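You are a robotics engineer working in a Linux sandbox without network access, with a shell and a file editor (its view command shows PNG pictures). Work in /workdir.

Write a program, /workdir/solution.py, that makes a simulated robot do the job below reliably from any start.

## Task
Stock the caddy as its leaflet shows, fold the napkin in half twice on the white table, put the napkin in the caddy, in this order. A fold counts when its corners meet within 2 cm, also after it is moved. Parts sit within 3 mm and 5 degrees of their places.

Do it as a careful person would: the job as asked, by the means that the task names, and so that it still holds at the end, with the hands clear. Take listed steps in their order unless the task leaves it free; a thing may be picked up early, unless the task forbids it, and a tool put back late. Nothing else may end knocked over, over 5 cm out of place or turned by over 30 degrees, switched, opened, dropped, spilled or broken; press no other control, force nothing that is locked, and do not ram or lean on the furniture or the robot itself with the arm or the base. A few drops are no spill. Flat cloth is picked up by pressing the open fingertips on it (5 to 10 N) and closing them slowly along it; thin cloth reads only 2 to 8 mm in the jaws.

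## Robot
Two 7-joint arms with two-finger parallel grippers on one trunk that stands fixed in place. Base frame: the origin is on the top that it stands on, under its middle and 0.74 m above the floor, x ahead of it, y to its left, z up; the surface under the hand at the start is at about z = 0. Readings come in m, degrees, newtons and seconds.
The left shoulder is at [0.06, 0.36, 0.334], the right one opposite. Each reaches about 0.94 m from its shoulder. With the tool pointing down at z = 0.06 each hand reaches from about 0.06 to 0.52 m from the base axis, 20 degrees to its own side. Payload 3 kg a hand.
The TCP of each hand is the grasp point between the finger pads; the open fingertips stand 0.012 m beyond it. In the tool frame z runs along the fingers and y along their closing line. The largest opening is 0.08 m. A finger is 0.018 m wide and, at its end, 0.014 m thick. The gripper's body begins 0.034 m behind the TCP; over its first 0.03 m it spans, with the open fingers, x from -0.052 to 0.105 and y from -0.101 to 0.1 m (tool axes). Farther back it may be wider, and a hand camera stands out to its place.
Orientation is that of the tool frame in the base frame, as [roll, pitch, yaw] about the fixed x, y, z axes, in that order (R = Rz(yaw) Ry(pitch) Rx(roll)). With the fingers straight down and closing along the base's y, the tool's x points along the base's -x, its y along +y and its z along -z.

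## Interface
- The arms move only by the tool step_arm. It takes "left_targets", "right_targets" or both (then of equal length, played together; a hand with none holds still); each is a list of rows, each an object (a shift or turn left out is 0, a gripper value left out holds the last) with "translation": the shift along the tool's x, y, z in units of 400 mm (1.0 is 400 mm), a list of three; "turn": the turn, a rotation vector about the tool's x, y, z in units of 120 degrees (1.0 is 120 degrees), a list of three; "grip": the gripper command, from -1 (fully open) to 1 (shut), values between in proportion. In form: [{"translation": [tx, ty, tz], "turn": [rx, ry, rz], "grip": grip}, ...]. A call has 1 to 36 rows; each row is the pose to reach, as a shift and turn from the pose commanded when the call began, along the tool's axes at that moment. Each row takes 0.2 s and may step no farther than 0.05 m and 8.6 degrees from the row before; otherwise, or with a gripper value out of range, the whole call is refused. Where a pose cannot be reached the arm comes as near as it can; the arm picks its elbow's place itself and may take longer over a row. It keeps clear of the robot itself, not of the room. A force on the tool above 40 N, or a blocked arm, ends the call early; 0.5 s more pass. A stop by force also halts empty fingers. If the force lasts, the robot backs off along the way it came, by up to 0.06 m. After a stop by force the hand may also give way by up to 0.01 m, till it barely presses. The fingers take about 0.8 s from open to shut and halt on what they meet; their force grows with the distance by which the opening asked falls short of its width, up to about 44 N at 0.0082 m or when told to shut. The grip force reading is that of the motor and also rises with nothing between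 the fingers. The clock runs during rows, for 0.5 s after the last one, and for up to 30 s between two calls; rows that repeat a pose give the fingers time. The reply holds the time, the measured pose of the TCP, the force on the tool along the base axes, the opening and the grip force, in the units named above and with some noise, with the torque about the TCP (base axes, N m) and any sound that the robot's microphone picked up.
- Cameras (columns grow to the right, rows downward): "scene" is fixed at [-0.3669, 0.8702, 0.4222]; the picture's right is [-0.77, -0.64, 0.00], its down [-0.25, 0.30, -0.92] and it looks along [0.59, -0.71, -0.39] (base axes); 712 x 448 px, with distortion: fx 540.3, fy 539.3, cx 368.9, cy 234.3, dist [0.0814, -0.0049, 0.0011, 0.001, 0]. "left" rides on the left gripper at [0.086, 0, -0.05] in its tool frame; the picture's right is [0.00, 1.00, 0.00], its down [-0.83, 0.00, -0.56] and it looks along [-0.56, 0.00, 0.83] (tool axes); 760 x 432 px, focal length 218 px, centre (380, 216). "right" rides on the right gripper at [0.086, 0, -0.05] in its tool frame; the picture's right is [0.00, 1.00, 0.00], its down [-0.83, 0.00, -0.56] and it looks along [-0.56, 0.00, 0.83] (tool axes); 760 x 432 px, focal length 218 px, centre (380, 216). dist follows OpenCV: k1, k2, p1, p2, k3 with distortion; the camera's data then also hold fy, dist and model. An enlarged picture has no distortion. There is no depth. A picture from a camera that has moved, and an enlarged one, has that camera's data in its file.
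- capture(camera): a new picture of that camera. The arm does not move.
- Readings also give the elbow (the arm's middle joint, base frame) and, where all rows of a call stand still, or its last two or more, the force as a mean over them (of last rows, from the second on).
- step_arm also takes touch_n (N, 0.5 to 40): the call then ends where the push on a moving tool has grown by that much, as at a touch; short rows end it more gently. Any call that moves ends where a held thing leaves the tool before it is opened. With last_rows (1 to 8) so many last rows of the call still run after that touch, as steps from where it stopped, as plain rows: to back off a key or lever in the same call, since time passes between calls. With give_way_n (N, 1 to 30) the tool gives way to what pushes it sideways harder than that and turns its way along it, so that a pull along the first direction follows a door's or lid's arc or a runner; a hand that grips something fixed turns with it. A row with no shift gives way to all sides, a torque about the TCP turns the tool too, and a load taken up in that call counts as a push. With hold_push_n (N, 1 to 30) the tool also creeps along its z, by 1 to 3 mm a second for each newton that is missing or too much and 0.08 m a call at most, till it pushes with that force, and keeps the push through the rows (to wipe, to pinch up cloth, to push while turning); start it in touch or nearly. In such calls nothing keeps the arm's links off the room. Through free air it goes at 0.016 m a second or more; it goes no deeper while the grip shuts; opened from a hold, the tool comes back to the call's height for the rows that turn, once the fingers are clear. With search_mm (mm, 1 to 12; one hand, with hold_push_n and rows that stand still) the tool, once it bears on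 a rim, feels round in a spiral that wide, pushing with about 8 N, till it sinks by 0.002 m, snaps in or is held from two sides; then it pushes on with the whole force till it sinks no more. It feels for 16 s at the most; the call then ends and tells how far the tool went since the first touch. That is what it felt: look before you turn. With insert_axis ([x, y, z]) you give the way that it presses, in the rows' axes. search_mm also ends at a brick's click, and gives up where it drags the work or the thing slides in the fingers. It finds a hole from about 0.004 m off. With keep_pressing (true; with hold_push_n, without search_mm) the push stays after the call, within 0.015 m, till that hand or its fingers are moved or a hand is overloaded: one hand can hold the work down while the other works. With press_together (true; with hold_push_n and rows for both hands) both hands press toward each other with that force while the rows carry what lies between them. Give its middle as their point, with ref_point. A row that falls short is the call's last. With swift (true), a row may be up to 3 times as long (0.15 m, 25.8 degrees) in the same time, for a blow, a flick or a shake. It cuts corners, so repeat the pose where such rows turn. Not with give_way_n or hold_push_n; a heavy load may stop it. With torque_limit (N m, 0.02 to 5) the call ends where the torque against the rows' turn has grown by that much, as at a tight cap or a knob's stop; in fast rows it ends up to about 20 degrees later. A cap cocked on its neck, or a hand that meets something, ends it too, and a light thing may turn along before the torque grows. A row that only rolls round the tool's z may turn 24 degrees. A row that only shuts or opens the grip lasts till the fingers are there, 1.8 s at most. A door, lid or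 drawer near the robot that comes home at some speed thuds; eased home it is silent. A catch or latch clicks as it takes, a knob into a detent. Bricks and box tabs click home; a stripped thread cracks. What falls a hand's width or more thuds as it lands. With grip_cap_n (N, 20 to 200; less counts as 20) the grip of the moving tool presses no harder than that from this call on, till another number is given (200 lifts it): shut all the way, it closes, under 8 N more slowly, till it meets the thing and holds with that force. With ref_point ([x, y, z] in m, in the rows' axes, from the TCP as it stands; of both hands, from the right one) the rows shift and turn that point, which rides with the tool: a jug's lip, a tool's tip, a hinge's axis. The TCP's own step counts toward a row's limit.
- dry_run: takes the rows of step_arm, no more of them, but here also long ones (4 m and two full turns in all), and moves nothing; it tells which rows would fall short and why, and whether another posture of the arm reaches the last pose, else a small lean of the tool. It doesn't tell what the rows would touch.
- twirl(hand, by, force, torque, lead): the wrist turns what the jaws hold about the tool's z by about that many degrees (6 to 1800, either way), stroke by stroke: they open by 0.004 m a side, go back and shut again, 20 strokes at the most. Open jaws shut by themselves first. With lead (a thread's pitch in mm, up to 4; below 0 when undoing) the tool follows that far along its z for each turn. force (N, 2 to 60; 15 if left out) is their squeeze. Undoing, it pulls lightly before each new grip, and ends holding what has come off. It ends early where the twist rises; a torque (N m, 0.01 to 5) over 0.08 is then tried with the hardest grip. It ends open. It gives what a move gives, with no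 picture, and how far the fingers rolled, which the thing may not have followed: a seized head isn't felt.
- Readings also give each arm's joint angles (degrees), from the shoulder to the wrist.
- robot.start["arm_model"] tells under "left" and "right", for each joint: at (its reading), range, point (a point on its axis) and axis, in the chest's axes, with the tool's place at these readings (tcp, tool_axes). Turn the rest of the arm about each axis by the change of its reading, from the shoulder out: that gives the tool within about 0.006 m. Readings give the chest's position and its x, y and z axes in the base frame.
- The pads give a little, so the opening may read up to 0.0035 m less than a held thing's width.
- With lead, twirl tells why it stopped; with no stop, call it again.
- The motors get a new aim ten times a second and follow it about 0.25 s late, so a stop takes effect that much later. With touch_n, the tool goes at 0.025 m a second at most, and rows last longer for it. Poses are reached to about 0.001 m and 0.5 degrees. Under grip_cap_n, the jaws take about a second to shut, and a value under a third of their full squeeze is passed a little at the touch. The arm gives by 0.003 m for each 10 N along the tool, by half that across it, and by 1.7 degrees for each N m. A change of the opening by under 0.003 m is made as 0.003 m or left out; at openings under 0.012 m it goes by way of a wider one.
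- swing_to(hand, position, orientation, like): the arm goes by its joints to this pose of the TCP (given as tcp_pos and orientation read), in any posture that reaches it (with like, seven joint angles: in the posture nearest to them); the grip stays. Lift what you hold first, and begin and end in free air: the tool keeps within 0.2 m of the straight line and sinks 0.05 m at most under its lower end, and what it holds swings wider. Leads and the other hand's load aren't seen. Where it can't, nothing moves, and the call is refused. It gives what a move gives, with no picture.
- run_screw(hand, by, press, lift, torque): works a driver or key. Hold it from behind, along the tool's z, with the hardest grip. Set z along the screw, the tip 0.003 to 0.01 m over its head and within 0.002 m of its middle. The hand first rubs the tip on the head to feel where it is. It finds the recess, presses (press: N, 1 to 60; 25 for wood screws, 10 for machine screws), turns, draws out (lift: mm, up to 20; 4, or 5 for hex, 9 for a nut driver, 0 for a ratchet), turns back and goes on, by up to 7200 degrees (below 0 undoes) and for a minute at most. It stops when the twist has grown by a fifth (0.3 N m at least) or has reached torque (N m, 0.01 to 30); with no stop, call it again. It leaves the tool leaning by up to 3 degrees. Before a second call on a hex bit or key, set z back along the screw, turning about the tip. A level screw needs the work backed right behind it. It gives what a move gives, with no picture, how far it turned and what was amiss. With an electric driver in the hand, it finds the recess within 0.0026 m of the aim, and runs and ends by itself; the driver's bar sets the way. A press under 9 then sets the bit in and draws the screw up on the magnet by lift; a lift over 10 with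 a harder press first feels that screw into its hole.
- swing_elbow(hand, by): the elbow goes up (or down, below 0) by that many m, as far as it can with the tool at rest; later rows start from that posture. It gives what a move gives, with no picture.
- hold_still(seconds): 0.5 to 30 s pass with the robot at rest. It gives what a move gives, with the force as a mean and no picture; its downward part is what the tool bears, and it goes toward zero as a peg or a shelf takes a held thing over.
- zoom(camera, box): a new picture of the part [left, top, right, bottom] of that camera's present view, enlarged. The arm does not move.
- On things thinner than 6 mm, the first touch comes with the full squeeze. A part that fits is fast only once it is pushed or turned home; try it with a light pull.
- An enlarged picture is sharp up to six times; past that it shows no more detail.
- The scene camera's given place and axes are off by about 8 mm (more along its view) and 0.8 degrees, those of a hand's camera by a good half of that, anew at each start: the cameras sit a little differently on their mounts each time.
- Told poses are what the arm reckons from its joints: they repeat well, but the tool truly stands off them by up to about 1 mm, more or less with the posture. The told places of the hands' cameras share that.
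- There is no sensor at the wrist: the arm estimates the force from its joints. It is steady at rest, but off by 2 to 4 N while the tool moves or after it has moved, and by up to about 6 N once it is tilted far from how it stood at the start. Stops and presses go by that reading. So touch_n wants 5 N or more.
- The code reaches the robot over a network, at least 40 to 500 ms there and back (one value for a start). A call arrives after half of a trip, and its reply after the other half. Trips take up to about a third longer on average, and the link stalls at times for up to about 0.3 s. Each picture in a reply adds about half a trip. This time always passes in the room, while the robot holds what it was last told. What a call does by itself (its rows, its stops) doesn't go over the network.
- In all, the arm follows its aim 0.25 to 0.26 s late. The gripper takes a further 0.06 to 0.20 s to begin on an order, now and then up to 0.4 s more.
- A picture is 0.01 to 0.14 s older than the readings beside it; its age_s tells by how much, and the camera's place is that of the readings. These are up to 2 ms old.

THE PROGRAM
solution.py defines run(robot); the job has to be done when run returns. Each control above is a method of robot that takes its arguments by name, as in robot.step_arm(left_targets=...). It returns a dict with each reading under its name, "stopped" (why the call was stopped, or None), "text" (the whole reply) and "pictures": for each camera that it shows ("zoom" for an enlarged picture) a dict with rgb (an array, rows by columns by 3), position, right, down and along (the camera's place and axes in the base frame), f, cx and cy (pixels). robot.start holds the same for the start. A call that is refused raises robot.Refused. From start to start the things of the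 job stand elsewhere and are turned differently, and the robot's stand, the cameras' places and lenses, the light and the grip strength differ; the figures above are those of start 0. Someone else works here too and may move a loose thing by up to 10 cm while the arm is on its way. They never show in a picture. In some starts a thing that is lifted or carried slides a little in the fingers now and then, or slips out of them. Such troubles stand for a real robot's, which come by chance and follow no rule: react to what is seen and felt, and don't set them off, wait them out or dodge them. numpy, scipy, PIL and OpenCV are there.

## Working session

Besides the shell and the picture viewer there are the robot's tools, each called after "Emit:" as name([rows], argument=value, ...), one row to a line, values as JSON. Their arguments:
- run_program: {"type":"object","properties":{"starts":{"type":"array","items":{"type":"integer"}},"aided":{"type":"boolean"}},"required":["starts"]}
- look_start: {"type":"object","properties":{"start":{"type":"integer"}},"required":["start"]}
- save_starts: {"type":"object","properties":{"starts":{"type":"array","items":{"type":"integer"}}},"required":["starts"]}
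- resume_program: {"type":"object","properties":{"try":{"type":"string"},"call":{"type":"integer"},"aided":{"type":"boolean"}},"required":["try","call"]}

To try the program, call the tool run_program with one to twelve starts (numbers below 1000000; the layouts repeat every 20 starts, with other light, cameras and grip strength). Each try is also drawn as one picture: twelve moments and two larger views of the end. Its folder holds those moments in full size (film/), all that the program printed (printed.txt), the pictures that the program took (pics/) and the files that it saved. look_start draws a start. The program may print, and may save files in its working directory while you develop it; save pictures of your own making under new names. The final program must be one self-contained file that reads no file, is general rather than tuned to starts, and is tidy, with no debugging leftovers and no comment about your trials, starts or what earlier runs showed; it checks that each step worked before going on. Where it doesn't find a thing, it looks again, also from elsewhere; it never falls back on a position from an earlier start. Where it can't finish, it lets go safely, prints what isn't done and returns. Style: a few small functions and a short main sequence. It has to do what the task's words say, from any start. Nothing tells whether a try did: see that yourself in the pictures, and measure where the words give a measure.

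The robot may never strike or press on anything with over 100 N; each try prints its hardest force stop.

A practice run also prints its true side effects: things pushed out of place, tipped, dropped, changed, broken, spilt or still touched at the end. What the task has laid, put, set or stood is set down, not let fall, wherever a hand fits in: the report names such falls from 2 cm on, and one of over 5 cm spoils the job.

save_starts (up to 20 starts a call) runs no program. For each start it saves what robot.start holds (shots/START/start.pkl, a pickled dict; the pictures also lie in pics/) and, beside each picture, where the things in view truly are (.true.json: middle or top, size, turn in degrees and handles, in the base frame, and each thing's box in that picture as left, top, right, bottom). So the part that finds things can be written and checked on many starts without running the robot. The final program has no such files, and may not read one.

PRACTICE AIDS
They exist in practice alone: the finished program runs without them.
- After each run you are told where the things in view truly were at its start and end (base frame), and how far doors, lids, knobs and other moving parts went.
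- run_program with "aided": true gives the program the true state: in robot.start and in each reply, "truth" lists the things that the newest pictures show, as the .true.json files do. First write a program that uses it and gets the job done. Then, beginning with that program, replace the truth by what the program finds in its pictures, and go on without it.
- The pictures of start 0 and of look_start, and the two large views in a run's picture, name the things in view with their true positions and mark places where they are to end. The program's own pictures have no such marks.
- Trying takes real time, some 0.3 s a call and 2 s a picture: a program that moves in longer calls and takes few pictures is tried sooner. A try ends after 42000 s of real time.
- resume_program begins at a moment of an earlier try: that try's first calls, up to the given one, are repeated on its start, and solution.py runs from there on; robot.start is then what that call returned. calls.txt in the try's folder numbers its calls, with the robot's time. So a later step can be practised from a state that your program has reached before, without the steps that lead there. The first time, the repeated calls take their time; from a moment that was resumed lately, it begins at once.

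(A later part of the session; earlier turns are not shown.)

```bash
cd /workdir && cat src/60_cloth.py
```

```text
# ---------------------------------------------------------------- handling the napkin

# The part of the table that both hands reach, the heading along which they draw the cloth side by side,
# and the bounds that they keep to while they work on it.
BENCH, AHEAD = np.array([0.38, -0.135]), 40
BOUNDS = np.float32([(0.12, -0.2), (0.3, -0.4), (0.78, -0.4), (0.78, -0.06), (0.54, -0.045), (0.54, 0.165), (0.12, 0.165)])
BENCH_AXES = towards(np.array([AHEAD, AHEAD + 90]))
ASIDE = {"left": Pose(0.33, 0.14, 0.25, -45), "right": Pose(0.5, -0.5, 0.24, 0)}
OVERVIEW = Pose(0.51, -0.21, 0.29, 0, 30)
TURNTABLE, STRIP_MIDDLE, STRIP_BEARING = np.array([0.36, -0.175]), np.array([0.42, -0.165]), 135
ANCHOR, LAUNCH, LAUNCH_BEARING = np.array([0.18, -0.04]), np.array([0.41, -0.15]), 72
SKIM, PLEAT, HANG, TAB = 0.019, 0.049, 0.145, 0.043
STRIP, SQUARE = ((0.14, 0.182), (0.29, 0.36), 0.03), ((0.13, 0.2), (0.13, 0.2), 0.03)
OPEN_HAND = hand_points(WIDEST)


def bench(ahead, left):
    return BENCH + (ahead, left) @ BENCH_AXES


def see_napkin(arms):
    arms.swing("right", OVERVIEW)
    return Napkin(Chart(look(arms, BENCH, 0.28, 0), BENCH, 0.3, 0.002))


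def see_tray(arms, caddy):
    """The napkin in or near the tray. The row of holes is left out of the picture, since the sauce is red too."""
    arms.move("right", Pose(*caddy.spot((0.06, 0.02)), 0.25, 0, 30))
    middle = caddy.spot(TRAY_MIDDLE)
    chart = Chart(look(arms, middle, 0.2, TRAY_FLOOR), middle, 0.2, TRAY_FLOOR + 0.004, 0.002)
    return Napkin(chart, caddy.beyond(chart.grid, np.array([0.16, 0.34]), (0.172, 0)) > 0, 0.18)


def eased(arms, hand, grasp):
    """Near its own shoulder an arm cannot press lightly, so the wrist is tipped away from it as far as needed."""
    outward = grasp.spot - arms.links[hand].shoulder
    tilt = 280 * max(0.445 - length(outward), 0) / np.cos(np.radians(grasp.yaw - heading(outward)))
    return grasp._replace(tilt=tilt)


def clear_of_left(arms, grasp):
    """Whether the right hand and forearm would keep off the left hand."""
    left, forearm = arms.pose("left"), np.linspace(arms.links["right"].shoulder, grasp.spot)
    hands = [pose.place + pose.turn.apply(OPEN_HAND) for pose in (left, grasp)]
    return cdist(*hands).min() > 0.06 and length(forearm - left.spot).min() > 0.115


def workable(arms, hand, grasp):
    """Whether the hand has room for a pinch, at a spot where none has just failed."""
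    links, alone = arms.links[hand], arms.gap("left") > 0.03
    spots = (grasp.place + grasp.turn.apply(OPEN_HAND))[:, :2]
    return (-14 < grasp.tilt < 37 and length(grasp.spot - links.shoulder) < 0.76
            and abs(wrapped(grasp.yaw - links.middle_yaw(grasp.spot))) < (155 if alone else 120)
            and all(length(grasp.spot - spot) > 0.05 for spot in arms.failed_spots[-4:])
            and all(cv2.pointPolygonTest(BOUNDS, spot, False) > 0 for spot in spots)
            and (alone or clear_of_left(arms, grasp)))


def first_workable(arms, hand, napkin, grasps):
    grasps = (eased(arms, hand, grasp) for grasp in grasps if napkin.bears(grasp))
    return next((grasp for grasp in grasps if workable(arms, hand, grasp)), None)


def check_hold(arms, hands):
    if not all(0.0011 < arms.gap(hand) < 0.02 for hand in hands):
        raise Trouble("the napkin is not between the fingers")


def shut(arms, hands, rise, thickest):
    """Eases off the table and shuts the jaws. Where the cloth halts them early, they bite again."""
    gap = max(map(arms.gap, hands))
    arms.grip(hands, [gap, gap, gap / 2, 0], rises=rise)
    for wider in (0.004, 0.004, 0.008):
        loose = [hand for hand in hands if arms.now[hand + "_grasp_force"] < 13 or arms.gap(hand) > thickest]
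        if loose:
            print('   reshut',[(h,arms.gap(h),arms.now[h+'_grasp_force']) for h in loose]) #DEBUG
            arms.grip(loose, [max(map(arms.gap, loose)) + wider])
            arms.grip(loose, [0])
    print('   pinch',*[(h,vu(arms.pose(h).spot),round(arms.pose(h).yaw),round(arms.pose(h).tilt),arms.gap(h),round(arms.now[h+'_grasp_force'])) for h in hands],round(arms.now['time_s'])) #DEBUG
    check_hold(arms, hands)


def straddle(step, gap):
    """The lean that puts the right fingertip so much lower than the left one."""
    return np.degrees(step / (gap + 0.014))


def stroke(arms, hands, widths, pinning=(0.0, 0.0), step=0.0):
    """Works the jaws through the widths with the fingertips pressed on the cloth. The pinning finger stays put."""
    gaps = np.r_[[widths[0]] * 4, np.linspace(*widths, int(np.ptp(widths) / 0.0036) + 2)]
    shifts, leans = np.outer(gaps[0] - gaps, pinning) / 2, straddle(step, gaps) - straddle(step, gaps[0])
    down = arms.pose([*hands][-1]).turn.inv().apply(-UP).tolist()
    stopped = arms.grip(hands, gaps, shifts, 0.0, leans, hold_push_n=8, insert_axis=down)["stopped"]
    if stopped and "left the tool" not in stopped:
        raise Trouble(f"a pinch ended early: {stopped}")
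    return stopped


def skimming(grasp):
    """The pose in which the fingertips pass just over cloth that lies at the grasp's height."""
    return grasp.shifted(up=SKIM + abs(grasp.tilt) / 10000)


def gather(arms, grasps, wide, thickest=0.006, **options):
    """Pushes up a pleat and takes hold of it."""
    arms.travel({hand: [skimming(grasp)] for hand, grasp in grasps.items()})
    for _ in range(3):
        stopped = stroke(arms, grasps, (wide, 0.013), **options)
        wide = max(map(arms.gap, grasps))
        if wide < 0.022:
            break
    shut(arms, grasps, 0.0015 if stopped else 0.004, thickest)


def hover(arms, grasps, gap):
    if None in grasps.values():
        raise Trouble("the napkin cannot be handled where it lies")
    for hand, grasp in grasps.items():
        arms.swing(hand, grasp.height(0.13))
    arms.travel({hand: [grasp.height(0.045)] for hand, grasp in grasps.items()}, gap=gap)


def pinch(arms, grasps):
    arms.failed_spots += [grasp.spot for grasp in grasps.values() if grasp]
    hover(arms, grasps, PLEAT)
    gather(arms, grasps, PLEAT)
    arms.failed_spots.clear()


def trail(arms, ends, bearing, steps, **options):
    """Moves the cloth along the bearing by steps that are given as distances behind and above the ends."""
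    arms.travel({hand: [end.shifted(-back * towards(bearing), up) for back, up in steps]
                 for hand, end in ends.items()}, **options)
    check_hold(arms, ends)


def lay_halves(arms, ends, bearing, hang=HANG):
    """Lays down cloth that hangs in two halves. A calm, shallow landing keeps their hems from tucking under."""
    trail(arms, ends, bearing, [(hang + 0.09, hang + 0.03)], speed=0.14, ease=3)
    landing = [(hang + 0.08, hang + 0.01), (hang - 0.03, hang - 0.03), (0.02, 0.012), (0, 0)]
    trail(arms, ends, bearing, landing, speed=0.11, ease=3)
    cz(arms,'landed') #DEBUG
    lay_over(arms, SIDE, bearing, 0.05)


def span(arms):
    return length(arms.pose("left").place - arms.pose("right").place)


def abreast(arms, middle, z, bearing, apart):
    """Where both hands get when they move as one, to face the bearing on either side of a spot."""
    turn = wrapped(bearing + 90 - heading(arms.pose("left").spot - arms.pose("right").spot))
    return {hand: Pose(*(middle + side * apart / 2 * towards(bearing + 90)), z, arms.pose(hand).yaw + turn)
            for hand, side in SIDE.items()}


def lift(arms, middle, z, bearing, apart):
    """Raises both hands. They keep their distance while they turn to face the bearing."""
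    left, right = map(arms.pose, SIDE)
    facing = wrapped(heading(left.spot - right.spot) - 90, bearing)
    halfway = abreast(arms, (left.spot + right.spot) / 4 + middle / 2, z / 2 + 0.04, (facing + bearing) / 2, apart)
    arms.travel({hand: [arms.pose(hand).shifted(up=0.06), halfway[hand], pose]
                 for hand, pose in abreast(arms, middle, z, bearing, apart).items()}, speed=0.16, ease=3)
    check_hold(arms, SIDE)


def lay_taut(arms, z, releasing, shaking=True):
    """Pulls the cloth taut between the hands, swings its lower edge out and draws it towards the robot."""
    aloft = bench(0.085, -0.01), 0.35, AHEAD
    lift(arms, *aloft, np.clip(0.225, span(arms) - 0.015, span(arms)))
    arms.travel({hand: [pose] for hand, pose in abreast(arms, *aloft, 0.44).items()}, speed=0.02, touch_n=7)
    print('   taut %.3f'%span(arms),[round(float(arms.now[h+'_ft_force'][:2]@BENCH_AXES[1])) for h in SIDE]) #DEBUG
    apart = span(arms) - 0.007
    if shaking:
        arms.travel({hand: [pose] + [pose.shifted(up=0.06), pose.shifted(up=-0.06)] * 4 + [pose] * 5
                     for hand, pose in abreast(arms, *aloft, apart - 0.008).items()}, speed=0.7, swift=True)
    slant = np.interp(apart, (0.305, 0.335), (0, 1))
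    bearing, hang = AHEAD + 18 * slant, 0.265 - 0.05 * slant
    end = bench(0.11 * slant - 0.115, -0.167 - 0.075 * slant) + apart / 2 * towards(bearing + 90)
    landing = [(hang, hang + 0.04), (hang - 0.04, hang - 0.025), (0.02, 0.012), (0, 0)]
    trail(arms, abreast(arms, end, max(z, 0.022 + 0.03 * slant), bearing, apart), bearing + 180, landing, speed=0.18)
    lay_over(arms, releasing, bearing + 180, 0.035)
    let_go(arms, releasing)


def lay_over(arms, hands, bearing, sweep):
    """The jaws open, and the rear finger tips the standing pleat over ahead."""
    shifts = np.outer([0.005, 0.015, 0.025, (0.015 + sweep) / 2, sweep], towards(bearing))
    arms.grip(hands, [0.02, 0.04, 0.04, 0.04, 0.04], shifts, [0, 0, 0.002, 0.008, 0.02])


def let_go(arms, hands):
    """Sets down what the hands hold and raises them."""
    holding = [hand for hand in hands if arms.gap(hand) < 0.03]
    astray = {hand: arms.pose(hand) for hand in holding if max(arms.pose(hand)[1:3]) > 0.08}
    with suppress(Trouble):
        arms.travel({hand: [pose._replace(y=min(pose.y, 0.05), z=0.06)] for hand, pose in astray.items()}, speed=0.12)
    if holding:
        arms.grip(holding, [0.04], rises=0.004)
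    low = {hand: arms.pose(hand) for hand in hands if arms.pose(hand).z < 0.12}
    outward = np.clip(max([0, *((BENCH - pose.spot) @ BENCH_AXES[0] - 0.05 for pose in low.values())]), 0, 0.08)
    arms.travel({hand: [pose.height(0.05)] for hand, pose in low.items() if pose.z < 0.04})
    with suppress(Trouble):
        arms.travel({hand: [pose.shifted(up=0.04), pose.shifted(outward * BENCH_AXES[0]).height(0.15)]
                     for hand, pose in low.items()}, gap=WIDEST)


def stand_back(arms):
    """Frees both hands and takes the left one out of the picture."""
    let_go(arms, SIDE)
    way = ASIDE["left"].spot - arms.pose("left").spot
    with suppress(Trouble):
        if span(arms) < 0.2:
            arms.move("left", arms.pose("left").shifted(0.45 * way, 0.03))
    if length(arms.pose("left").place - ASIDE["left"].place) > 0.01:
        arms.swing("left", ASIDE["left"])


def edge_grasps(hand, edges, score, turns=(0, 180)):
    """Pinches that close along the outline, the best first."""
    return [Pose(*(edge.spot + 0.015 * towards(edge.inward)), 0,
                 (edge.inward if hand == "left" else wrapped(edge.inward, 60, 180)) + turn)
            for edge in sorted(edges, key=score, reverse=True) for turn in turns]


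def draw_out(arms, heaped):
    """Trails the cloth over the table from the left hand. A heap first hangs, so that its lowest corner comes last."""
    yaw = AHEAD - 90
    route = [arms.pose("left").height(0.07)]
    if heaped:
        far = Pose(*bench(0.01, -0.165), 0.475, yaw).leaning(AHEAD + 90, 25)
        arms.move("left", route.pop().height(0.13), far.shifted(0.015 * BENCH_AXES[1]))
        arms.move("left", far, speed=0.01)
    route += [Pose(*bench(0.115, 0.22), 0.09, yaw), Pose(*bench(0.135, 0.27), 0.08, yaw - 20)]
    arms.move("left", *route, speed=0.14)
    check_hold(arms, ["left"])


def corner_grasps(hand, napkin, tips):
    """Pinches along the hems next to each of the corners in turn."""
    edges = napkin.edges()
    return [grasp for tip in tips for grasp in edge_grasps(
        hand, [edge for edge in edges if 0.028 < length(edge.spot - tip.spot) < 0.065],
        lambda edge: edge.merit - 4 * length(edge.spot - tip.spot))]


def first_hold(arms, napkin):
    """A corner for the left hand, the leftmost one if the cloth lies open, or else an outlying piece of hem."""
    pull = BENCH_AXES[1] * (0 if napkin.heaped else 3)
    tips = sorted((tip for tip in napkin.tips() if tip.merit > 0.2), key=lambda tip: -tip.merit - tip.spot @ pull)
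    across = [Pose(*(tip.spot + depth * towards(tip.inward)), 0, tip.inward + turn)
              for tip, depth, turn in product(tips, (0.04, 0.052), (0, 180)) if napkin.area < 0.3 * CLOTH ** 2]
    hems = edge_grasps("left", napkin.edges(), lambda edge: edge.merit + 2 * length(edge.spot - napkin.middle))
    return first_workable(arms, "left", napkin, across + corner_grasps("left", napkin, tips) + hems)


def second_hold(arms, napkin):
    """A piece of hem by a corner next to the held one. Near the opposite corner, the halves would hang together."""
    held = arms.pose("left").spot
    farthest = min(length(napkin.outline - held).max() - 0.07, CLOTH)
    corners = [tip.spot for tip in napkin.tips() if tip.merit > 0.3 and 0.22 < length(tip.spot - held) < farthest]

    def score(edge):
        away = length(edge.spot - held)
        by_corner = any(length(edge.spot - corner) < 0.06 for corner in corners)
        return edge.merit + 0.3 * by_corner - 5 * max(away - farthest, 0.24 - away, 0)

    edges = [edge for edge in napkin.edges() if length(edge.spot - held) > 0.215]
    return first_workable(arms, "right", napkin, edge_grasps("right", edges, score, [0]))


def take_second_hold(arms):
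    """The right hand tries another hem if it gets nothing or more than one ply."""
    grasp = second_hold(arms, see_napkin(arms))
    with suppress(Trouble):
        pinch(arms, {"right": grasp})
        if arms.gap("right") < 0.0025:
            return
        arms.failed_spots.append(grasp.spot)
    let_go(arms, ["right"])
    pinch(arms, {"right": second_hold(arms, see_napkin(arms))})


def next_corner(arms, napkin):
    """A pinch at the corner where the hem from the left hand's corner ends, if that lies bare."""
    held = arms.pose("left").spot
    tips = [tip for tip in sorted(napkin.tips(), key=lambda tip: -heading(tip.spot - held))
            if tip.merit > 0.05 and 0.18 < length(tip.spot - held) < 0.325 and heading(tip.spot - held) > -35]
    return first_workable(arms, "right", napkin, corner_grasps("right", napkin, tips))


def shake_out(arms, napkin):
    """The left hand keeps a corner. Laid out with any piece of hem, the cloth bares the next corner for the right."""
    arms.swing("right", ASIDE["right"])
    pinch(arms, {"left": first_hold(arms, napkin)})
    draw_out(arms, napkin.heaped)
    arms.failed_spots.append(arms.pose("left").spot)
    take_second_hold(arms)
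    lay_taut(arms, 0.05, ["right"])
    arms.move("left", Pose(*ANCHOR, 0.05, -10), speed=0.1)
    pinch(arms, {"right": next_corner(arms, see_napkin(arms))})
    lay_taut(arms, 0.022, SIDE)


def slide(arms, start, end, turn):
    """The left hand presses on the napkin at one spot and slides it to another, turning it on the way."""
    grasp = Pose(*start, 0, -60 - turn / 2)
    arms.swing("right", ASIDE["right"])
    hover(arms, {"left": grasp}, 0.07)
    arms.move("left", skimming(grasp))
    arms.grip(["left"], [0.07] * 5, hold_push_n=8)
    pivot = Pose(*TURNTABLE, arms.pose("left").z, grasp.yaw)
    turned = pivot._replace(yaw=grasp.yaw + turn)
    arms.move("left", pivot, turned, turned.shifted(end - TURNTABLE), speed=0.05, hold_push_n=8)
    print('   slid',vu(start),vu(end),round(turn)) #DEBUG


def hem_holds(arms, napkin):
    """A pinch for each hand near the ends of a long hem that faces away from the robot, or None."""
    for right, left in napkin.sides():
        bearing, long = heading(left - right), length(left - right)
        if napkin.heaped or not 0.24 < long < 0.36 or abs(wrapped(bearing - AHEAD - 80)) > 40:
            continue
        merit = np.mean([napkin.weave(spot, bearing) for spot in napkin.nearest(np.linspace(right, left, 7)[1:-1])])
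        grasps = {}
        for hand, end in (("right", right), ("left", left)):
            spots = napkin.nearest(end - SIDE[hand] * np.arange(0.016, 0.08, 0.004)[:, None] * towards(bearing))
            grasps[hand] = first_workable(arms, hand, napkin, [
                Pose(*(spot + 0.034 * towards(bearing + 90)), 0, bearing - 180) for spot in spots])
        print('   hem',vu(right),vu(left),int(1000*long),round(bearing-130),'%.2f'%merit,[bool(g) for g in grasps.values()]) #DEBUG
        if (merit > 0.25 and all(grasps.values())
                and length(grasps["left"].spot - grasps["right"].spot) > max(0.205, long - 0.08)):
            return grasps
    return None


def shape(napkin, ahead, across, stray, bearing=AHEAD):
    """The napkin's corners, if it lies as a rectangle with its sides in those ranges, else None."""
    corners = napkin.frame(bearing)
    sides, (least, most) = length(np.roll(corners, -1, 0) - corners), np.transpose([ahead, across] * 2)
    strays = [*length(napkin.nearest(corners) - corners),
              *(abs(cv2.pointPolygonTest(np.float32(corners), spot, True)) for spot in napkin.outline)]
    if (sides>least-0.05).all(): print('   shape',np.round(1000*sides).astype(int).tolist(),np.round(1000*np.array(strays[:4])).astype(int).tolist(),round(1000*max(strays[4:])),'dg',round(1000*float(np.diff(length(corners[:2]-corners[2:]))[0]))) #DEBUG
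    return corners if np.all((least < sides) & (sides < most)) and max(strays) < stray else None


def lying(arms, *shaped):
    """Stands back and gives the napkin and its corners, provided that it has that shape."""
    stand_back(arms)
    napkin = see_napkin(arms)
    corners = shape(napkin, *shaped)
    if corners is None:
        raise Trouble("the napkin does not lie straight")
    return napkin, corners


def spread(arms):
    """Shakes the napkin out, then smooths it by its far hem till it lies square. Gives its corners."""
    smoothed = 0
    for _ in range(12):
        stand_back(arms)
        napkin = see_napkin(arms)
        corners = shape(napkin, (0.278, 0.335), (0.316, 0.342), 0.008 + 0.002 * smoothed)
        if smoothed >= 2 and corners is not None:
            return corners
        grasps = hem_holds(arms, napkin) if smoothed < 5 else None
        if not grasps and not first_hold(arms, napkin):
            break
        with suppress(Trouble):
            if grasps:
                pinch(arms, grasps)
                lay_taut(arms, 0.022, SIDE, shaking=False)
            else:
                smoothed = 0
                shake_out(arms, napkin)
            smoothed += 1
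    raise Trouble("the napkin would not lie open")


def crosswise(corners):
    return heading(corners[2:].sum(0) - corners[:2].sum(0))


def fold_first(arms, corners):
    """Lifted by the middles of two opposite hems, the napkin hangs in halves and is laid down so."""
    grasps = {}
    for hand, near, far in (("right", *corners[:2]), ("left", *corners[:1:-1])):
        along, left = towards(heading(far - near) + np.array([0, 90]))
        grasp = Pose(*(far - CLOTH / 2 * along - SIDE[hand] * 0.014 * left), 0, heading(-left))
        grasps[hand] = eased(arms, hand, grasp)
    pinch(arms, grasps)
    apart = span(arms) + 0.003
    lift(arms, bench(0.03, -0.025), HANG + 0.05, AHEAD, apart)
    shot(arms,'hang1') #DEBUG
    lay_halves(arms, abreast(arms, bench(-0.072, -0.022), 0.022, AHEAD, apart), AHEAD + 180)


def place_strip(arms, napkin, corners):
    """The inner ply creeps out in the second fold, so the end where it falls short goes to the right."""
    turn = wrapped(STRIP_BEARING - crosswise(corners))
    print('   overhang %.1f'%(napkin.overhang(corners[1], crosswise(corners))*29/6.283)) #DEBUG
    slide(arms, corners.mean(0), STRIP_MIDDLE, turn - 180 * (napkin.overhang(corners[1], crosswise(corners)) < 0))


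def brush(arms, starts, way):
    """The fingertips pass close over the cloth, which pushes curls and rucks out over its edge."""
    arms.travel({hand: [arms.pose(hand).shifted(up=0.03), skimming(start).shifted(up=0.04), skimming(start)]
                 for hand, start in starts.items()}, gap=0.014)
    arms.travel({hand: [skimming(start).shifted(way)] for hand, start in starts.items()}, speed=0.08)
    cz(arms,'brushed') #DEBUG


def fold_second(arms, corners):
    """Both hands take the right end by its corners, turn it over, set it down low and brush it flat."""
    left, along = towards(crosswise(corners)), towards(heading(corners[1] - corners[0]))
    near = Pose(*(corners[0] + 0.022 * along + (TAB - 0.0285) * left), 0, crosswise(corners) - 90, 0, 2)
    grasps = {"right": near, "left": near.shifted(0.125 * along)._replace(tilt=33)}
    runs = {"right": corners[3] - corners[0], "left": corners[2] - corners[1]}
    for hand in grasps:
        arms.swing(hand, grasps[hand].shifted(0.035 * SIDE[hand] * along, 0.115))
    arms.travel({hand: [grasp.height(0.045)] for hand, grasp in grasps.items()}, gap=0.057)
    gather(arms, grasps, 0.057, pinning=left)
    cz(arms,'pinched') #DEBUG
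    arc = towards(np.arange(30, 181, 25)) * (-0.5, 1) + (0.5, 0)
    arms.travel({hand: [arms.pose(hand)._replace(z=0.025 + 0.005 * share + 0.1 * rise, lean=0)
                        .shifted(share * (run - 2 * TAB * left)).leaning(crosswise(corners), 16 * min(1, 1.2 * share))
                        for share, rise in arc] for hand, run in runs.items()}, speed=0.12)
    check_hold(arms, SIDE)
    cz(arms,'down') #DEBUG
    arms.grip(SIDE, [0.04])
    arms.travel({hand: [arms.pose(hand).shifted(0.06 * left, 0.006)] for hand in SIDE}, speed=0.1)
    cz(arms,'swept') #DEBUG
    for _ in range(2):
        brush(arms, {hand: grasps[hand].shifted(run - 0.115 * left, -0.0005) for hand, run in runs.items()}, 0.135 * left)
    arms.travel({hand: [grasps[hand].shifted(run).height(0.07), grasps[hand].shifted(0.9 * run).height(0.15)]
                 for hand, run in runs.items()}, gap=WIDEST)


def stow(arms, corners, caddy):
    """Takes the folded napkin by its second crease and draws it low over the caddy's rim into the tray."""
    yaw = heading(corners[1] - corners[0])
    inward = towards(yaw + 90)
    grasps = {"right": Pose(*(corners[:2].mean(0) + 0.0155 * inward), 0, yaw, 20, straddle(0.002, 0.061))}
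    hover(arms, grasps, 0.061)
    gather(arms, grasps, 0.061, 0.012, pinning=inward, step=0.002)
    gaps(shot(arms,'pinch3')) #DEBUG
    gate = Pose(*caddy.spot(TRAY_MIDDLE + (0, 0.17)), 0.05, caddy.angle - 8, 20)
    inside = Pose(*caddy.spot(TRAY_MIDDLE + (0, -0.02)), 0.05, caddy.angle, 20, -8)
    end = Pose(*caddy.spot(TRAY_MIDDLE + (0, -0.05)), 0.032, caddy.angle, 20, -14)
    arms.move("right", arms.pose("right").height(0.03), gate, speed=0.07)
    check_hold(arms, ["right"])
    arms.move("right", inside, end, speed=0.07)
    lay_over(arms, ["right"], caddy.angle - 90, 0.025)
    arms.move("right", arms.pose("right").shifted(up=0.05), end.height(0.2))


def fetch(arms, caddy):
    """The right hand brings the napkin to the bench from in or near the caddy."""
    napkin, standing = see_tray(arms, caddy), {part: caddy.seat(part) for part in PARTS}
    depths = ndimage.distance_transform_edt(napkin.mask)[napkin.mask]
    for spot, yaw in product(napkin.spots[np.argsort(-depths)[::25]], (0, -25)):
        grasp = eased(arms, "right", Pose(*spot, TRAY_FLOOR * (caddy.beyond(spot) < 0), yaw))
        if grasp.tilt < 36 and clearance(grasp.shifted(up=0.014), OPEN_HAND, caddy, standing) > 0.003:
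            break
    else:
        raise Trouble("the napkin cannot be handled where it lies")
    arms.move("right", grasp.height(0.25), grasp.height(0.05), gap=PLEAT)
    gather(arms, {"right": grasp}, PLEAT)
    arms.move("right", grasp.height(0.33), Pose(*BENCH, 0.3, 0), Pose(*bench(0, 0.03), 0.05, 0), speed=0.14)
```

```bash
cd /workdir && cat src/30_parts.py src/35_partsight.py src/40_stock.py
```

```text
# ---------------------------------------------------------------- the caddy and its parts

CADDY_SIZE, CADDY_TOP = np.array([0.304, 0.24]), 0.022
TRAY_SIZE, TRAY_MIDDLE, TRAY_FLOOR = np.array([0.228, 0.228]), np.array([-0.029, 0.0]), 0.006
HOLES = np.array([(0.12, 0.0864), (0.12, 0.0288), (0.12, -0.0288), (0.12, -0.0864)])

# A mark is what a thing is known by: level circles at a height above its foot, and the shade at their centre.
Mark = namedtuple("Mark", "height radii shade")
HOLE_MARKS = [Mark(0.016, (radius, radius + 0.0016), None) for radius in (0.0182, 0.0182, 0.0202, 0.0232)]
WHITE, GREY, BLACK = (0, 0, -0.4), (0.22, 0.5, -1.6), (0.15, 0.15, -2.2)
RED, AMBER, YELLOW = (1.08, 0.7, -1.8), (0.61, 1.45, -1.8), (0.29, 1.6, -0.9)

# In the leaflet's order. The seat is the height of the foot once the part is in its place.
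Part = namedtuple("Part", "name radius height grip_height grip_width hole seat mark")
PARTS = [
    Part("salt shaker", 0.0175, 0.068, 0.046, 0.035, 0, TRAY_FLOOR, Mark(0.068, (0.0115, 0.0132), WHITE)),
    Part("pepper shaker", 0.0175, 0.068, 0.046, 0.035, 1, TRAY_FLOOR, Mark(0.068, (0.0115, 0.0132), GREY)),
    Part("sauce bottle", 0.0195, 0.115, 0.106, 0.017, 2, TRAY_FLOOR, Mark(0.115, (0.007, 0.0085), RED)),
    Part("honey pot", 0.0225, 0.05, 0.048, 0.045, 3, TRAY_FLOOR, Mark(0.05, (0.0185, 0.0227), AMBER)),
    Part("honey pot lid", 0.0225, 0.029, 0.028, 0.016, 3, 0.05, Mark(0.01, (0.0227,), YELLOW)),
    Part("salt cap", 0.017, 0.015, 0.016, 0.034, 0, 0.064, Mark(0.0135, (0.017,), WHITE)),
    Part("pepper cap", 0.017, 0.015, 0.016, 0.034, 1, 0.064, Mark(0.0135, (0.017,), WHITE)),
    Part("sauce cap", 0.012, 0.018, 0.016, 0.024, 2, 0.106, Mark(0.018, (0.0115,), BLACK)),
]


class Caddy(namedtuple("Caddy", "x y angle")):
    """Its own first axis points from the tray to the row of holes."""

    @property
    def axes(self):
        return towards(np.array([self.angle, self.angle + 90]))

    @property
    def corners(self):
        return self.spot(np.array([(1, 1), (1, -1), (-1, -1), (-1, 1)]) * CADDY_SIZE / 2)

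    def spot(self, own=(0.0, 0.0)):
        return self[:2] + np.asarray(own) @ self.axes

    def beyond(self, spots, size=CADDY_SIZE, middle=(0.0, 0.0)):
        return (np.abs((spots - self.spot(middle)) @ self.axes.T) - size / 2).max(-1)

    def seat(self, part):
        return at(self.spot(HOLES[part.hole]), part.seat)

    def uppermost(self, hole, placed):
        """The mark and the foot of whatever shows on top at a hole."""
        stack = [(part.mark, self.seat(part)) for part in placed if part.hole == hole]
        return stack[-1] if stack else (HOLE_MARKS[hole], at(self.spot(HOLES[hole]), TRAY_FLOOR))


def ring_scores(chart, radii):
    """For each cell, how much of the circles round it shows as an edge; 1 is all of them."""
    slopes = np.gradient(chart.logs, axis=0) + 1j * np.gradient(chart.logs, axis=1)
    edges = (slopes ** 2).sum(-1)
    edges /= cv2.dilate(np.abs(edges), disc(2)) + 4e-4
    reach = int(max(radii) / chart.step) + 3
    around = np.arange(-reach, reach + 1)[:, None] + 1j * np.arange(-reach, reach + 1)
    weights = sum(np.exp(-(np.abs(around) - radius / chart.step) ** 2 / 0.8) for radius in radii)
    kernel = weights / weights.sum() * np.exp(2j * np.angle(around))
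    return cv2.filter2D(edges.real, -1, kernel.real) + cv2.filter2D(edges.imag, -1, kernel.imag)


def pinpoint(view, mark, foot, reach):
    """The exact foot of a thing that stands within reach of the given one, and how clearly it shows."""
    chart = Chart(view, foot[:2], reach + max(mark.radii) + 0.003, foot[2] + mark.height, 0.0004)
    scores = ring_scores(chart, mark.radii) * (length(chart.grid - foot[:2]) < reach)
    peak = chart.grid[np.unravel_index(scores.argmax(), scores.shape)]
    weights = np.maximum(scores - 0.8 * scores.max(), 1e-9) * (length(chart.grid - peak) < 0.001)
    return at(np.average(chart.grid.reshape(-1, 2), 0, weights.ravel()), foot[2]), scores.max()


def search(views, mark, foot, reach, taken):
    """The rough foot of a thing that at least two views agree on, away from the spots already taken."""
    layers = []
    for view in views:
        chart = Chart(view, foot[:2], reach + 0.03, foot[2] + mark.height)
        likeness = np.exp(-length((cv2.blur(chart.shades, (7, 7)) - mark.shade) / (0.3, 0.6, 1.2)) ** 2)
        layers.append(cv2.dilate(ring_scores(chart, mark.radii) * likeness, disc(8)))
    scores = cv2.blur(np.sort(layers, 0)[-3:-1].mean(0), (7, 7)) * (length(chart.grid - foot[:2]) < reach)
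    for other in taken:
        scores[length(chart.grid - other[:2]) < 0.026] = 0
    print('     search %.2f'%scores.max(),end='') #DEBUG
    best = chart.grid[np.unravel_index(scores.argmax(), scores.shape)]
    print('/%.2f'%scores[length(chart.grid-best)>0.026].max(),end='') #DEBUG
    return at(best, foot[2]) if scores.max() > 0.11 else None


def rough_caddy(view):
    """The wooden rectangle of the right size, turned so that its holes lie on the side away from the robot."""
    chart = Chart(view, view.place[:2], 0.45, CADDY_TOP, 0.0015)
    wood = closed(opened((chart.shades[..., :2] > (0.15, 0.3)).all(-1), 2), 3)
    patches, count = ndimage.label(opened(ndimage.binary_fill_holes(wood), 18))
    for patch in range(1, count + 1):
        middle, size, angle = cv2.minAreaRect(np.float32(chart.outline(patches == patch)))
        if np.abs(sorted(size, reverse=True) - CADDY_SIZE).max() < 0.03:
            holes = cv2.dilate(ring_scores(chart, (0.0185, 0.0205, 0.0235)), disc(8))
            ways = [Caddy(*middle, wrapped(angle + 90 * (size[0] < size[1]) + turn)) for turn in (0, 180)]
            return max(ways, key=lambda caddy: chart.read(holes, caddy.spot(HOLES)).sum())
    return None


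def align(views, marks, feet, mount):
    """Finds how the camera sits on its mount and where the things stand, so that all views agree."""
    heights = feet[:, 2] + [mark.height for mark in marks]
    for reach in (0.015, 0.004):
        found = [[pinpoint(view, mark, foot, reach) for mark, foot in zip(marks, feet)] for view in views]
        pixels = [view.pixels(np.c_[[foot[:2] for foot, _ in row], heights]) for view, row in zip(views, found)]
        weights = np.clip(np.array([[score for _, score in row] for row in found]) / 0.2 - 1, 0.01, 1)[..., None]

        def misses(guess):
            spots = guess[6:].reshape(-1, 2)
            for view in views:
                view.remount(guess[:6])
            seen = np.array([view.spots(row, heights) for view, row in zip(views, pixels)])
            row_length = length(spots[0] - spots[3]) - length(HOLES[0] - HOLES[3])
            return np.r_[(weights * (seen - spots)).ravel(), row_length, 0.05 * guess[:6]]

        guess = least_squares(misses, np.r_[mount, feet[:, :2].ravel()], loss="soft_l1", f_scale=0.0003).x
        misses(guess)
        mount, feet = guess[:6], np.c_[guess[6:].reshape(-1, 2), feet[:, 2]]
    return mount, feet


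def find_caddy(arms):
    for y in (-0.42, -0.2, -0.5):
        arms.move("right", Pose(0.46, y, 0.3, 0, 30))
        caddy = rough_caddy(View(arms.call("capture", camera="right")["pictures"]["right"], arms.mount))
        if caddy:
            return caddy
    raise Trouble("the caddy is not in sight")


def survey(arms, placed, loose):
    """Turns the wrist above the caddy and gives the caddy's pose and the feet of the loose parts."""
    caddy = find_caddy(arms)
    spot, views = caddy.spot((0.015, 0)), []
    for height, reach, turns in ((0.21, 0.19, (120, 30, -60, -150)), (0.26, 0.3, (-110, -20, 70, 150))):
        for turn in turns:
            arms.move("right", Pose(*spot, height, arms.links["right"].middle_yaw(spot) + turn))
            views.append(look(arms, caddy.spot(), reach, CADDY_TOP))
        marks, feet = map(list, zip(*(caddy.uppermost(hole, placed) for hole in range(4))))
        for part in loose:
            foot = search(views, part.mark, at(caddy.spot(), TRAY_FLOOR), reach + 0.03, feet)
            if foot is None and part == PARTS[len(placed)]:
                foot = search(views, part.mark, caddy.seat(part), 0.012, [])
            if foot is None:
                break
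            marks.append(part.mark)
            feet.append(foot if caddy.beyond(foot[:2]) < 0 else at(foot, 0))
        else:
            arms.mount, feet = align(views, marks, np.array(feet), arms.mount)
            caddy = Caddy(*feet[:4, :2].mean(0), heading(feet[0] - feet[3]) - 90)
            return Caddy(*caddy.spot(-HOLES.mean(0)), caddy.angle), dict(zip(loose, feet[4:]))
    raise Trouble(f"the {part.name} is nowhere to be seen standing")


# ---------------------------------------------------------------- stocking

OVER_PARTS = 0.16


def hand_points(gap):
    """Points that fill the fingers, the gripper's body, its camera and the wrist, in the tool's axes."""
    boxes = [((-0.009, 0.009), (gap / 2, gap / 2 + 0.014), (-0.01, 0.012)),
             ((-0.01, 0.01), (gap / 2, gap / 2 + 0.03), (-0.034, -0.015)),
             ((-0.03, 0.03), (0, 0.101), (-0.1, -0.034)),
             ((-0.055, -0.03), (0, 0.016), (-0.08, -0.045)),
             ((0.075, 0.11), (0, 0.016), (-0.08, -0.045)),
             ((0.03, 0.11), (0, 0.016), (-0.1, -0.07)),
             ((-0.05, 0.05), (0, 0.05), (-0.28, -0.27))]
    half = np.array([point for box in boxes
                     for point in product(*(np.linspace(*span, int(np.ptp(span) / 0.012) + 2) for span in box))])
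    return np.vstack([half, half * (1, -1, 1)])


def clearance(pose, hand, caddy, standing):
    """The hand's room from the caddy and the parts. On the outer side it has to keep close over the caddy."""
    points = pose.place + pose.turn.apply(hand)
    spots, heights = points[:, :2], points[:, 2]
    frame = np.max([caddy.beyond(spots), -caddy.beyond(spots, TRAY_SIZE, TRAY_MIDDLE), heights - CADDY_TOP], 0)
    room = [frame.min(), spots[:, 1].min() - caddy.corners[:, 1].min() + 0.045]
    for part, foot in standing.items():
        away, over = length(spots - foot[:2]), heights - foot[2]
        if length(pose.spot - foot[:2]) > 0.01:
            room += [np.maximum(away - part.radius, over - 0.65 * part.height).min(),
                     np.maximum(away - max(part.mark.radii) - 0.002, over - part.height).min()]
    return min(room)


def socket_depth(part):
    return (CADDY_TOP if part.seat == TRAY_FLOOR else TRAY_FLOOR + PARTS[part.hole].height) - part.seat


def way_to(pick, put):
    """From above the place, and turning only once it is off the row, to where the hand looks at the part."""
    way = pick.spot - put.spot
    lookout = pick.shifted(-0.15 * bool(pick.tilt) * way).height(max(pick.z + 0.06, 0.13))
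    return [put.height(OVER_PARTS), put.shifted(way / 2).height(OVER_PARTS), lookout]


def carrying_route(part, pick, put, caddy, standing):
    """From the grasp to above the place, as low as there is room, so that a part that slips has not far to fall."""
    foot = np.c_[part.radius * towards(np.arange(0, 360, 30)), np.full(12, -part.grip_height)]
    load = np.vstack([hand_points(part.grip_width), pick.turn.inv().apply(foot)])
    route = [pick.shifted(up=0.015)]
    for pose in between([[pick, put]], 0.08)[0]:
        level = next((z for z in np.arange(route[-1].z, 0.22, 0.01)
                      if clearance(pose.height(z - 0.008), load, caddy, standing) > 0.002), None)
        if level is None:
            return None
        route[-1:] = [route[-1].height(level), pose.height(level)]
    return [pick.shifted(up=0.015), *route]


def plan_transfer(links, part, source, caddy, standing, tried):
    """The roomiest and most upright way of holding the hand in which the arm can make the whole transfer."""
    hand = hand_points(part.grip_width + 0.014)
    options = []
    for tilt in (0, 5, 15, 25, 32):
        ends = [{yaw: links.unwound(Pose(*foot, yaw, tilt).shifted(up=part.grip_height)) for yaw in range(0, 360, 5)}
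                for foot in (source, caddy.seat(part))]
        rooms = [{yaw: clearance(pose, hand, caddy, standing) for yaw, pose in end.items()} for end in ends]
        for yaw, spin in product(ends[0], range(-150, 181, 30)):
            pick, put = ends[0][yaw], ends[1][(yaw + spin) % 360]
            room = min(rooms[0][yaw], rooms[1][(yaw + spin) % 360], 0.01)
            strain = sum(abs(pose.yaw - heading(pose.spot - links.shoulder)) for pose in (pick, put))
            repeats = sum(abs(pick.yaw - other.yaw) < 40 and length(pick.spot - other.spot) < 0.005 for other in tried)
            if room > 0:
                options.append((tilt + abs(spin) + strain / 20 - 3000 * room + 50 * repeats, pick, put))
    hopeless = set()
    for _, pick, put in sorted(options):
        if pick not in hopeless:
            route = carrying_route(part, pick, put, caddy, standing)
            if route and links.follows(links.easy_posture(put.height(OVER_PARTS)),
                                       between([[*way_to(pick, put), pick, *route, put]])[0], 2.5):
                return pick, route, put
            hopeless.add(pick)
    raise Trouble(f"there is no safe way to move the {part.name}")


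def sighted(arms, mark, foot):
    """How far off its expected place a thing under the hand stands."""
    view = look(arms, foot[:2], 0.045, foot[2] + mark.height)
    found, score = pinpoint(view, mark, foot, 0.005)
    print('     sighted',np.round(1000*(found-foot)[:2],1),'%.2f/%.2f'%(score,pinpoint(view, mark, foot, 0.025)[1])) #DEBUG
    if score < max(0.17, 0.65 * pinpoint(view, mark, foot, 0.025)[1]):
        raise Trouble("something is not where it should stand")
    return (found - foot)[:2]


def holds(arms, part):
    return abs(arms.gap("right") - part.grip_width + 0.001) < 0.004


def aim(arms, part, caddy, placed, put):
    """Turns the hand over the middle of the caddy, and then gives the put, corrected by a close look at the place."""
    middle = caddy.spot((0.05, 0.02))
    arms.move("right", arms.pose("right").height(0.19), arms.pose("right")._replace(x=middle[0], y=middle[1], z=0.19))
    arms.swing("right", put._replace(x=middle[0], y=middle[1], z=0.19))
    arms.move("right", put.height(0.19), put.shifted(up=0.075 if part.seat == TRAY_FLOOR else 0.1))
    return put.shifted(sighted(arms, *caddy.uppermost(part.hole, placed)))


def take(arms, part, foot, pick, put):
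    arms.move("right", *way_to(pick, put), gap=part.grip_width + 0.014)
    pick = pick.shifted(sighted(arms, part.mark, foot))
    arms.settle("right", pick.height(foot[2] + part.height + 0.022))
    if arms.move("right", pick, speed=0.025, touch_n=8)["stopped"] and arms.pose("right").z > pick.z + 0.003:
        raise Trouble(f"the fingers met something beside the {part.name}")
    arms.settle("right", pick)
    arms.grip(["right"], [0])
    if not holds(arms, part):
        raise Trouble(f"the {part.name} is not between the fingers")


def lower_into_place(arms, part, put):
    """Lowers the part by touch. Where it meets a rim, it is lifted off and tried close by."""
    depth = socket_depth(part)
    ways = towards(put.yaw + np.array([0, 180, 90, 270, 45, 225, 135, 315]))
    for offset in [(0, 0), *(0.002 * ways[:4]), *(0.004 * ways)]:
        over = put.shifted(offset, depth + 0.01)
        arms.settle("right", arms.pose("right").height(over.z), over, speed=0.1)
        arms.move("right", put.shifted(offset, -0.005), speed=0.015, touch_n=6)
        print('     lowered',np.round(1000*np.array(offset),1),round(1000*(arms.pose('right').z-put.z),1)) #DEBUG
        if not holds(arms, part):
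            raise Trouble(f"the {part.name} slipped out")
        if arms.pose("right").z < put.z + 0.55 * depth:
            return
    raise Trouble(f"the {part.name} does not go into its place")


def place(arms, part, put):
    lower_into_place(arms, part, put)
    if part.name.endswith("cap"):
        reply = arms.grip(["right"], [0] * 8, hold_push_n=28, insert_axis=put.turn.inv().apply(-UP).tolist())
        if "snap" not in reply["text"] and arms.pose("right").z > put.z + 0.0005:
            raise Trouble(f"the {part.name} did not click")
    arms.grip(["right"], [part.grip_width + 0.012])
    arms.move("right", arms.pose("right").shifted(up=0.07))
    sighted(arms, part.mark, at(put.spot, part.seat))


def stock_caddy(arms):
    caddy, feet = survey(arms, [], PARTS)
    for count, part in enumerate(PARTS):
        placed, waiting = PARTS[:count], PARTS[count + 1:]
        in_hand, tried = False, []
        for tries_left in range(3, -1, -1):
            print(part.name,arms.now['time_s']) #DEBUG
            try:
                if in_hand:
                    put = aim(arms, part, caddy, placed, put.shifted(caddy.seat(part)[:2] - put.spot))
                else:
                    twin = min((other for other in feet if other.mark == part.mark and other not in placed),
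                               key=lambda other: length(feet[other] - caddy.seat(part)))
                    feet[part], feet[twin] = feet[twin], feet[part]
                    standing = {other: feet[other] for other in waiting} | {other: caddy.seat(other) for other in placed}
                    pick, route, put = plan_transfer(arms.links["right"], part, feet[part], caddy, standing, tried)
                    tried.append(pick)
                    put = aim(arms, part, caddy, placed, put)
                    take(arms, part, feet[part], pick, put)
                    arms.move("right", *route, speed=0.1)
                place(arms, part, put)
                break
            except Trouble:
                if not tries_left:
                    raise
                in_hand = holds(arms, part)
                arms.move("right", arms.pose("right").height(0.2))
                caddy, feet = survey(arms, placed, waiting if in_hand else [part, *waiting])
    return caddy
```

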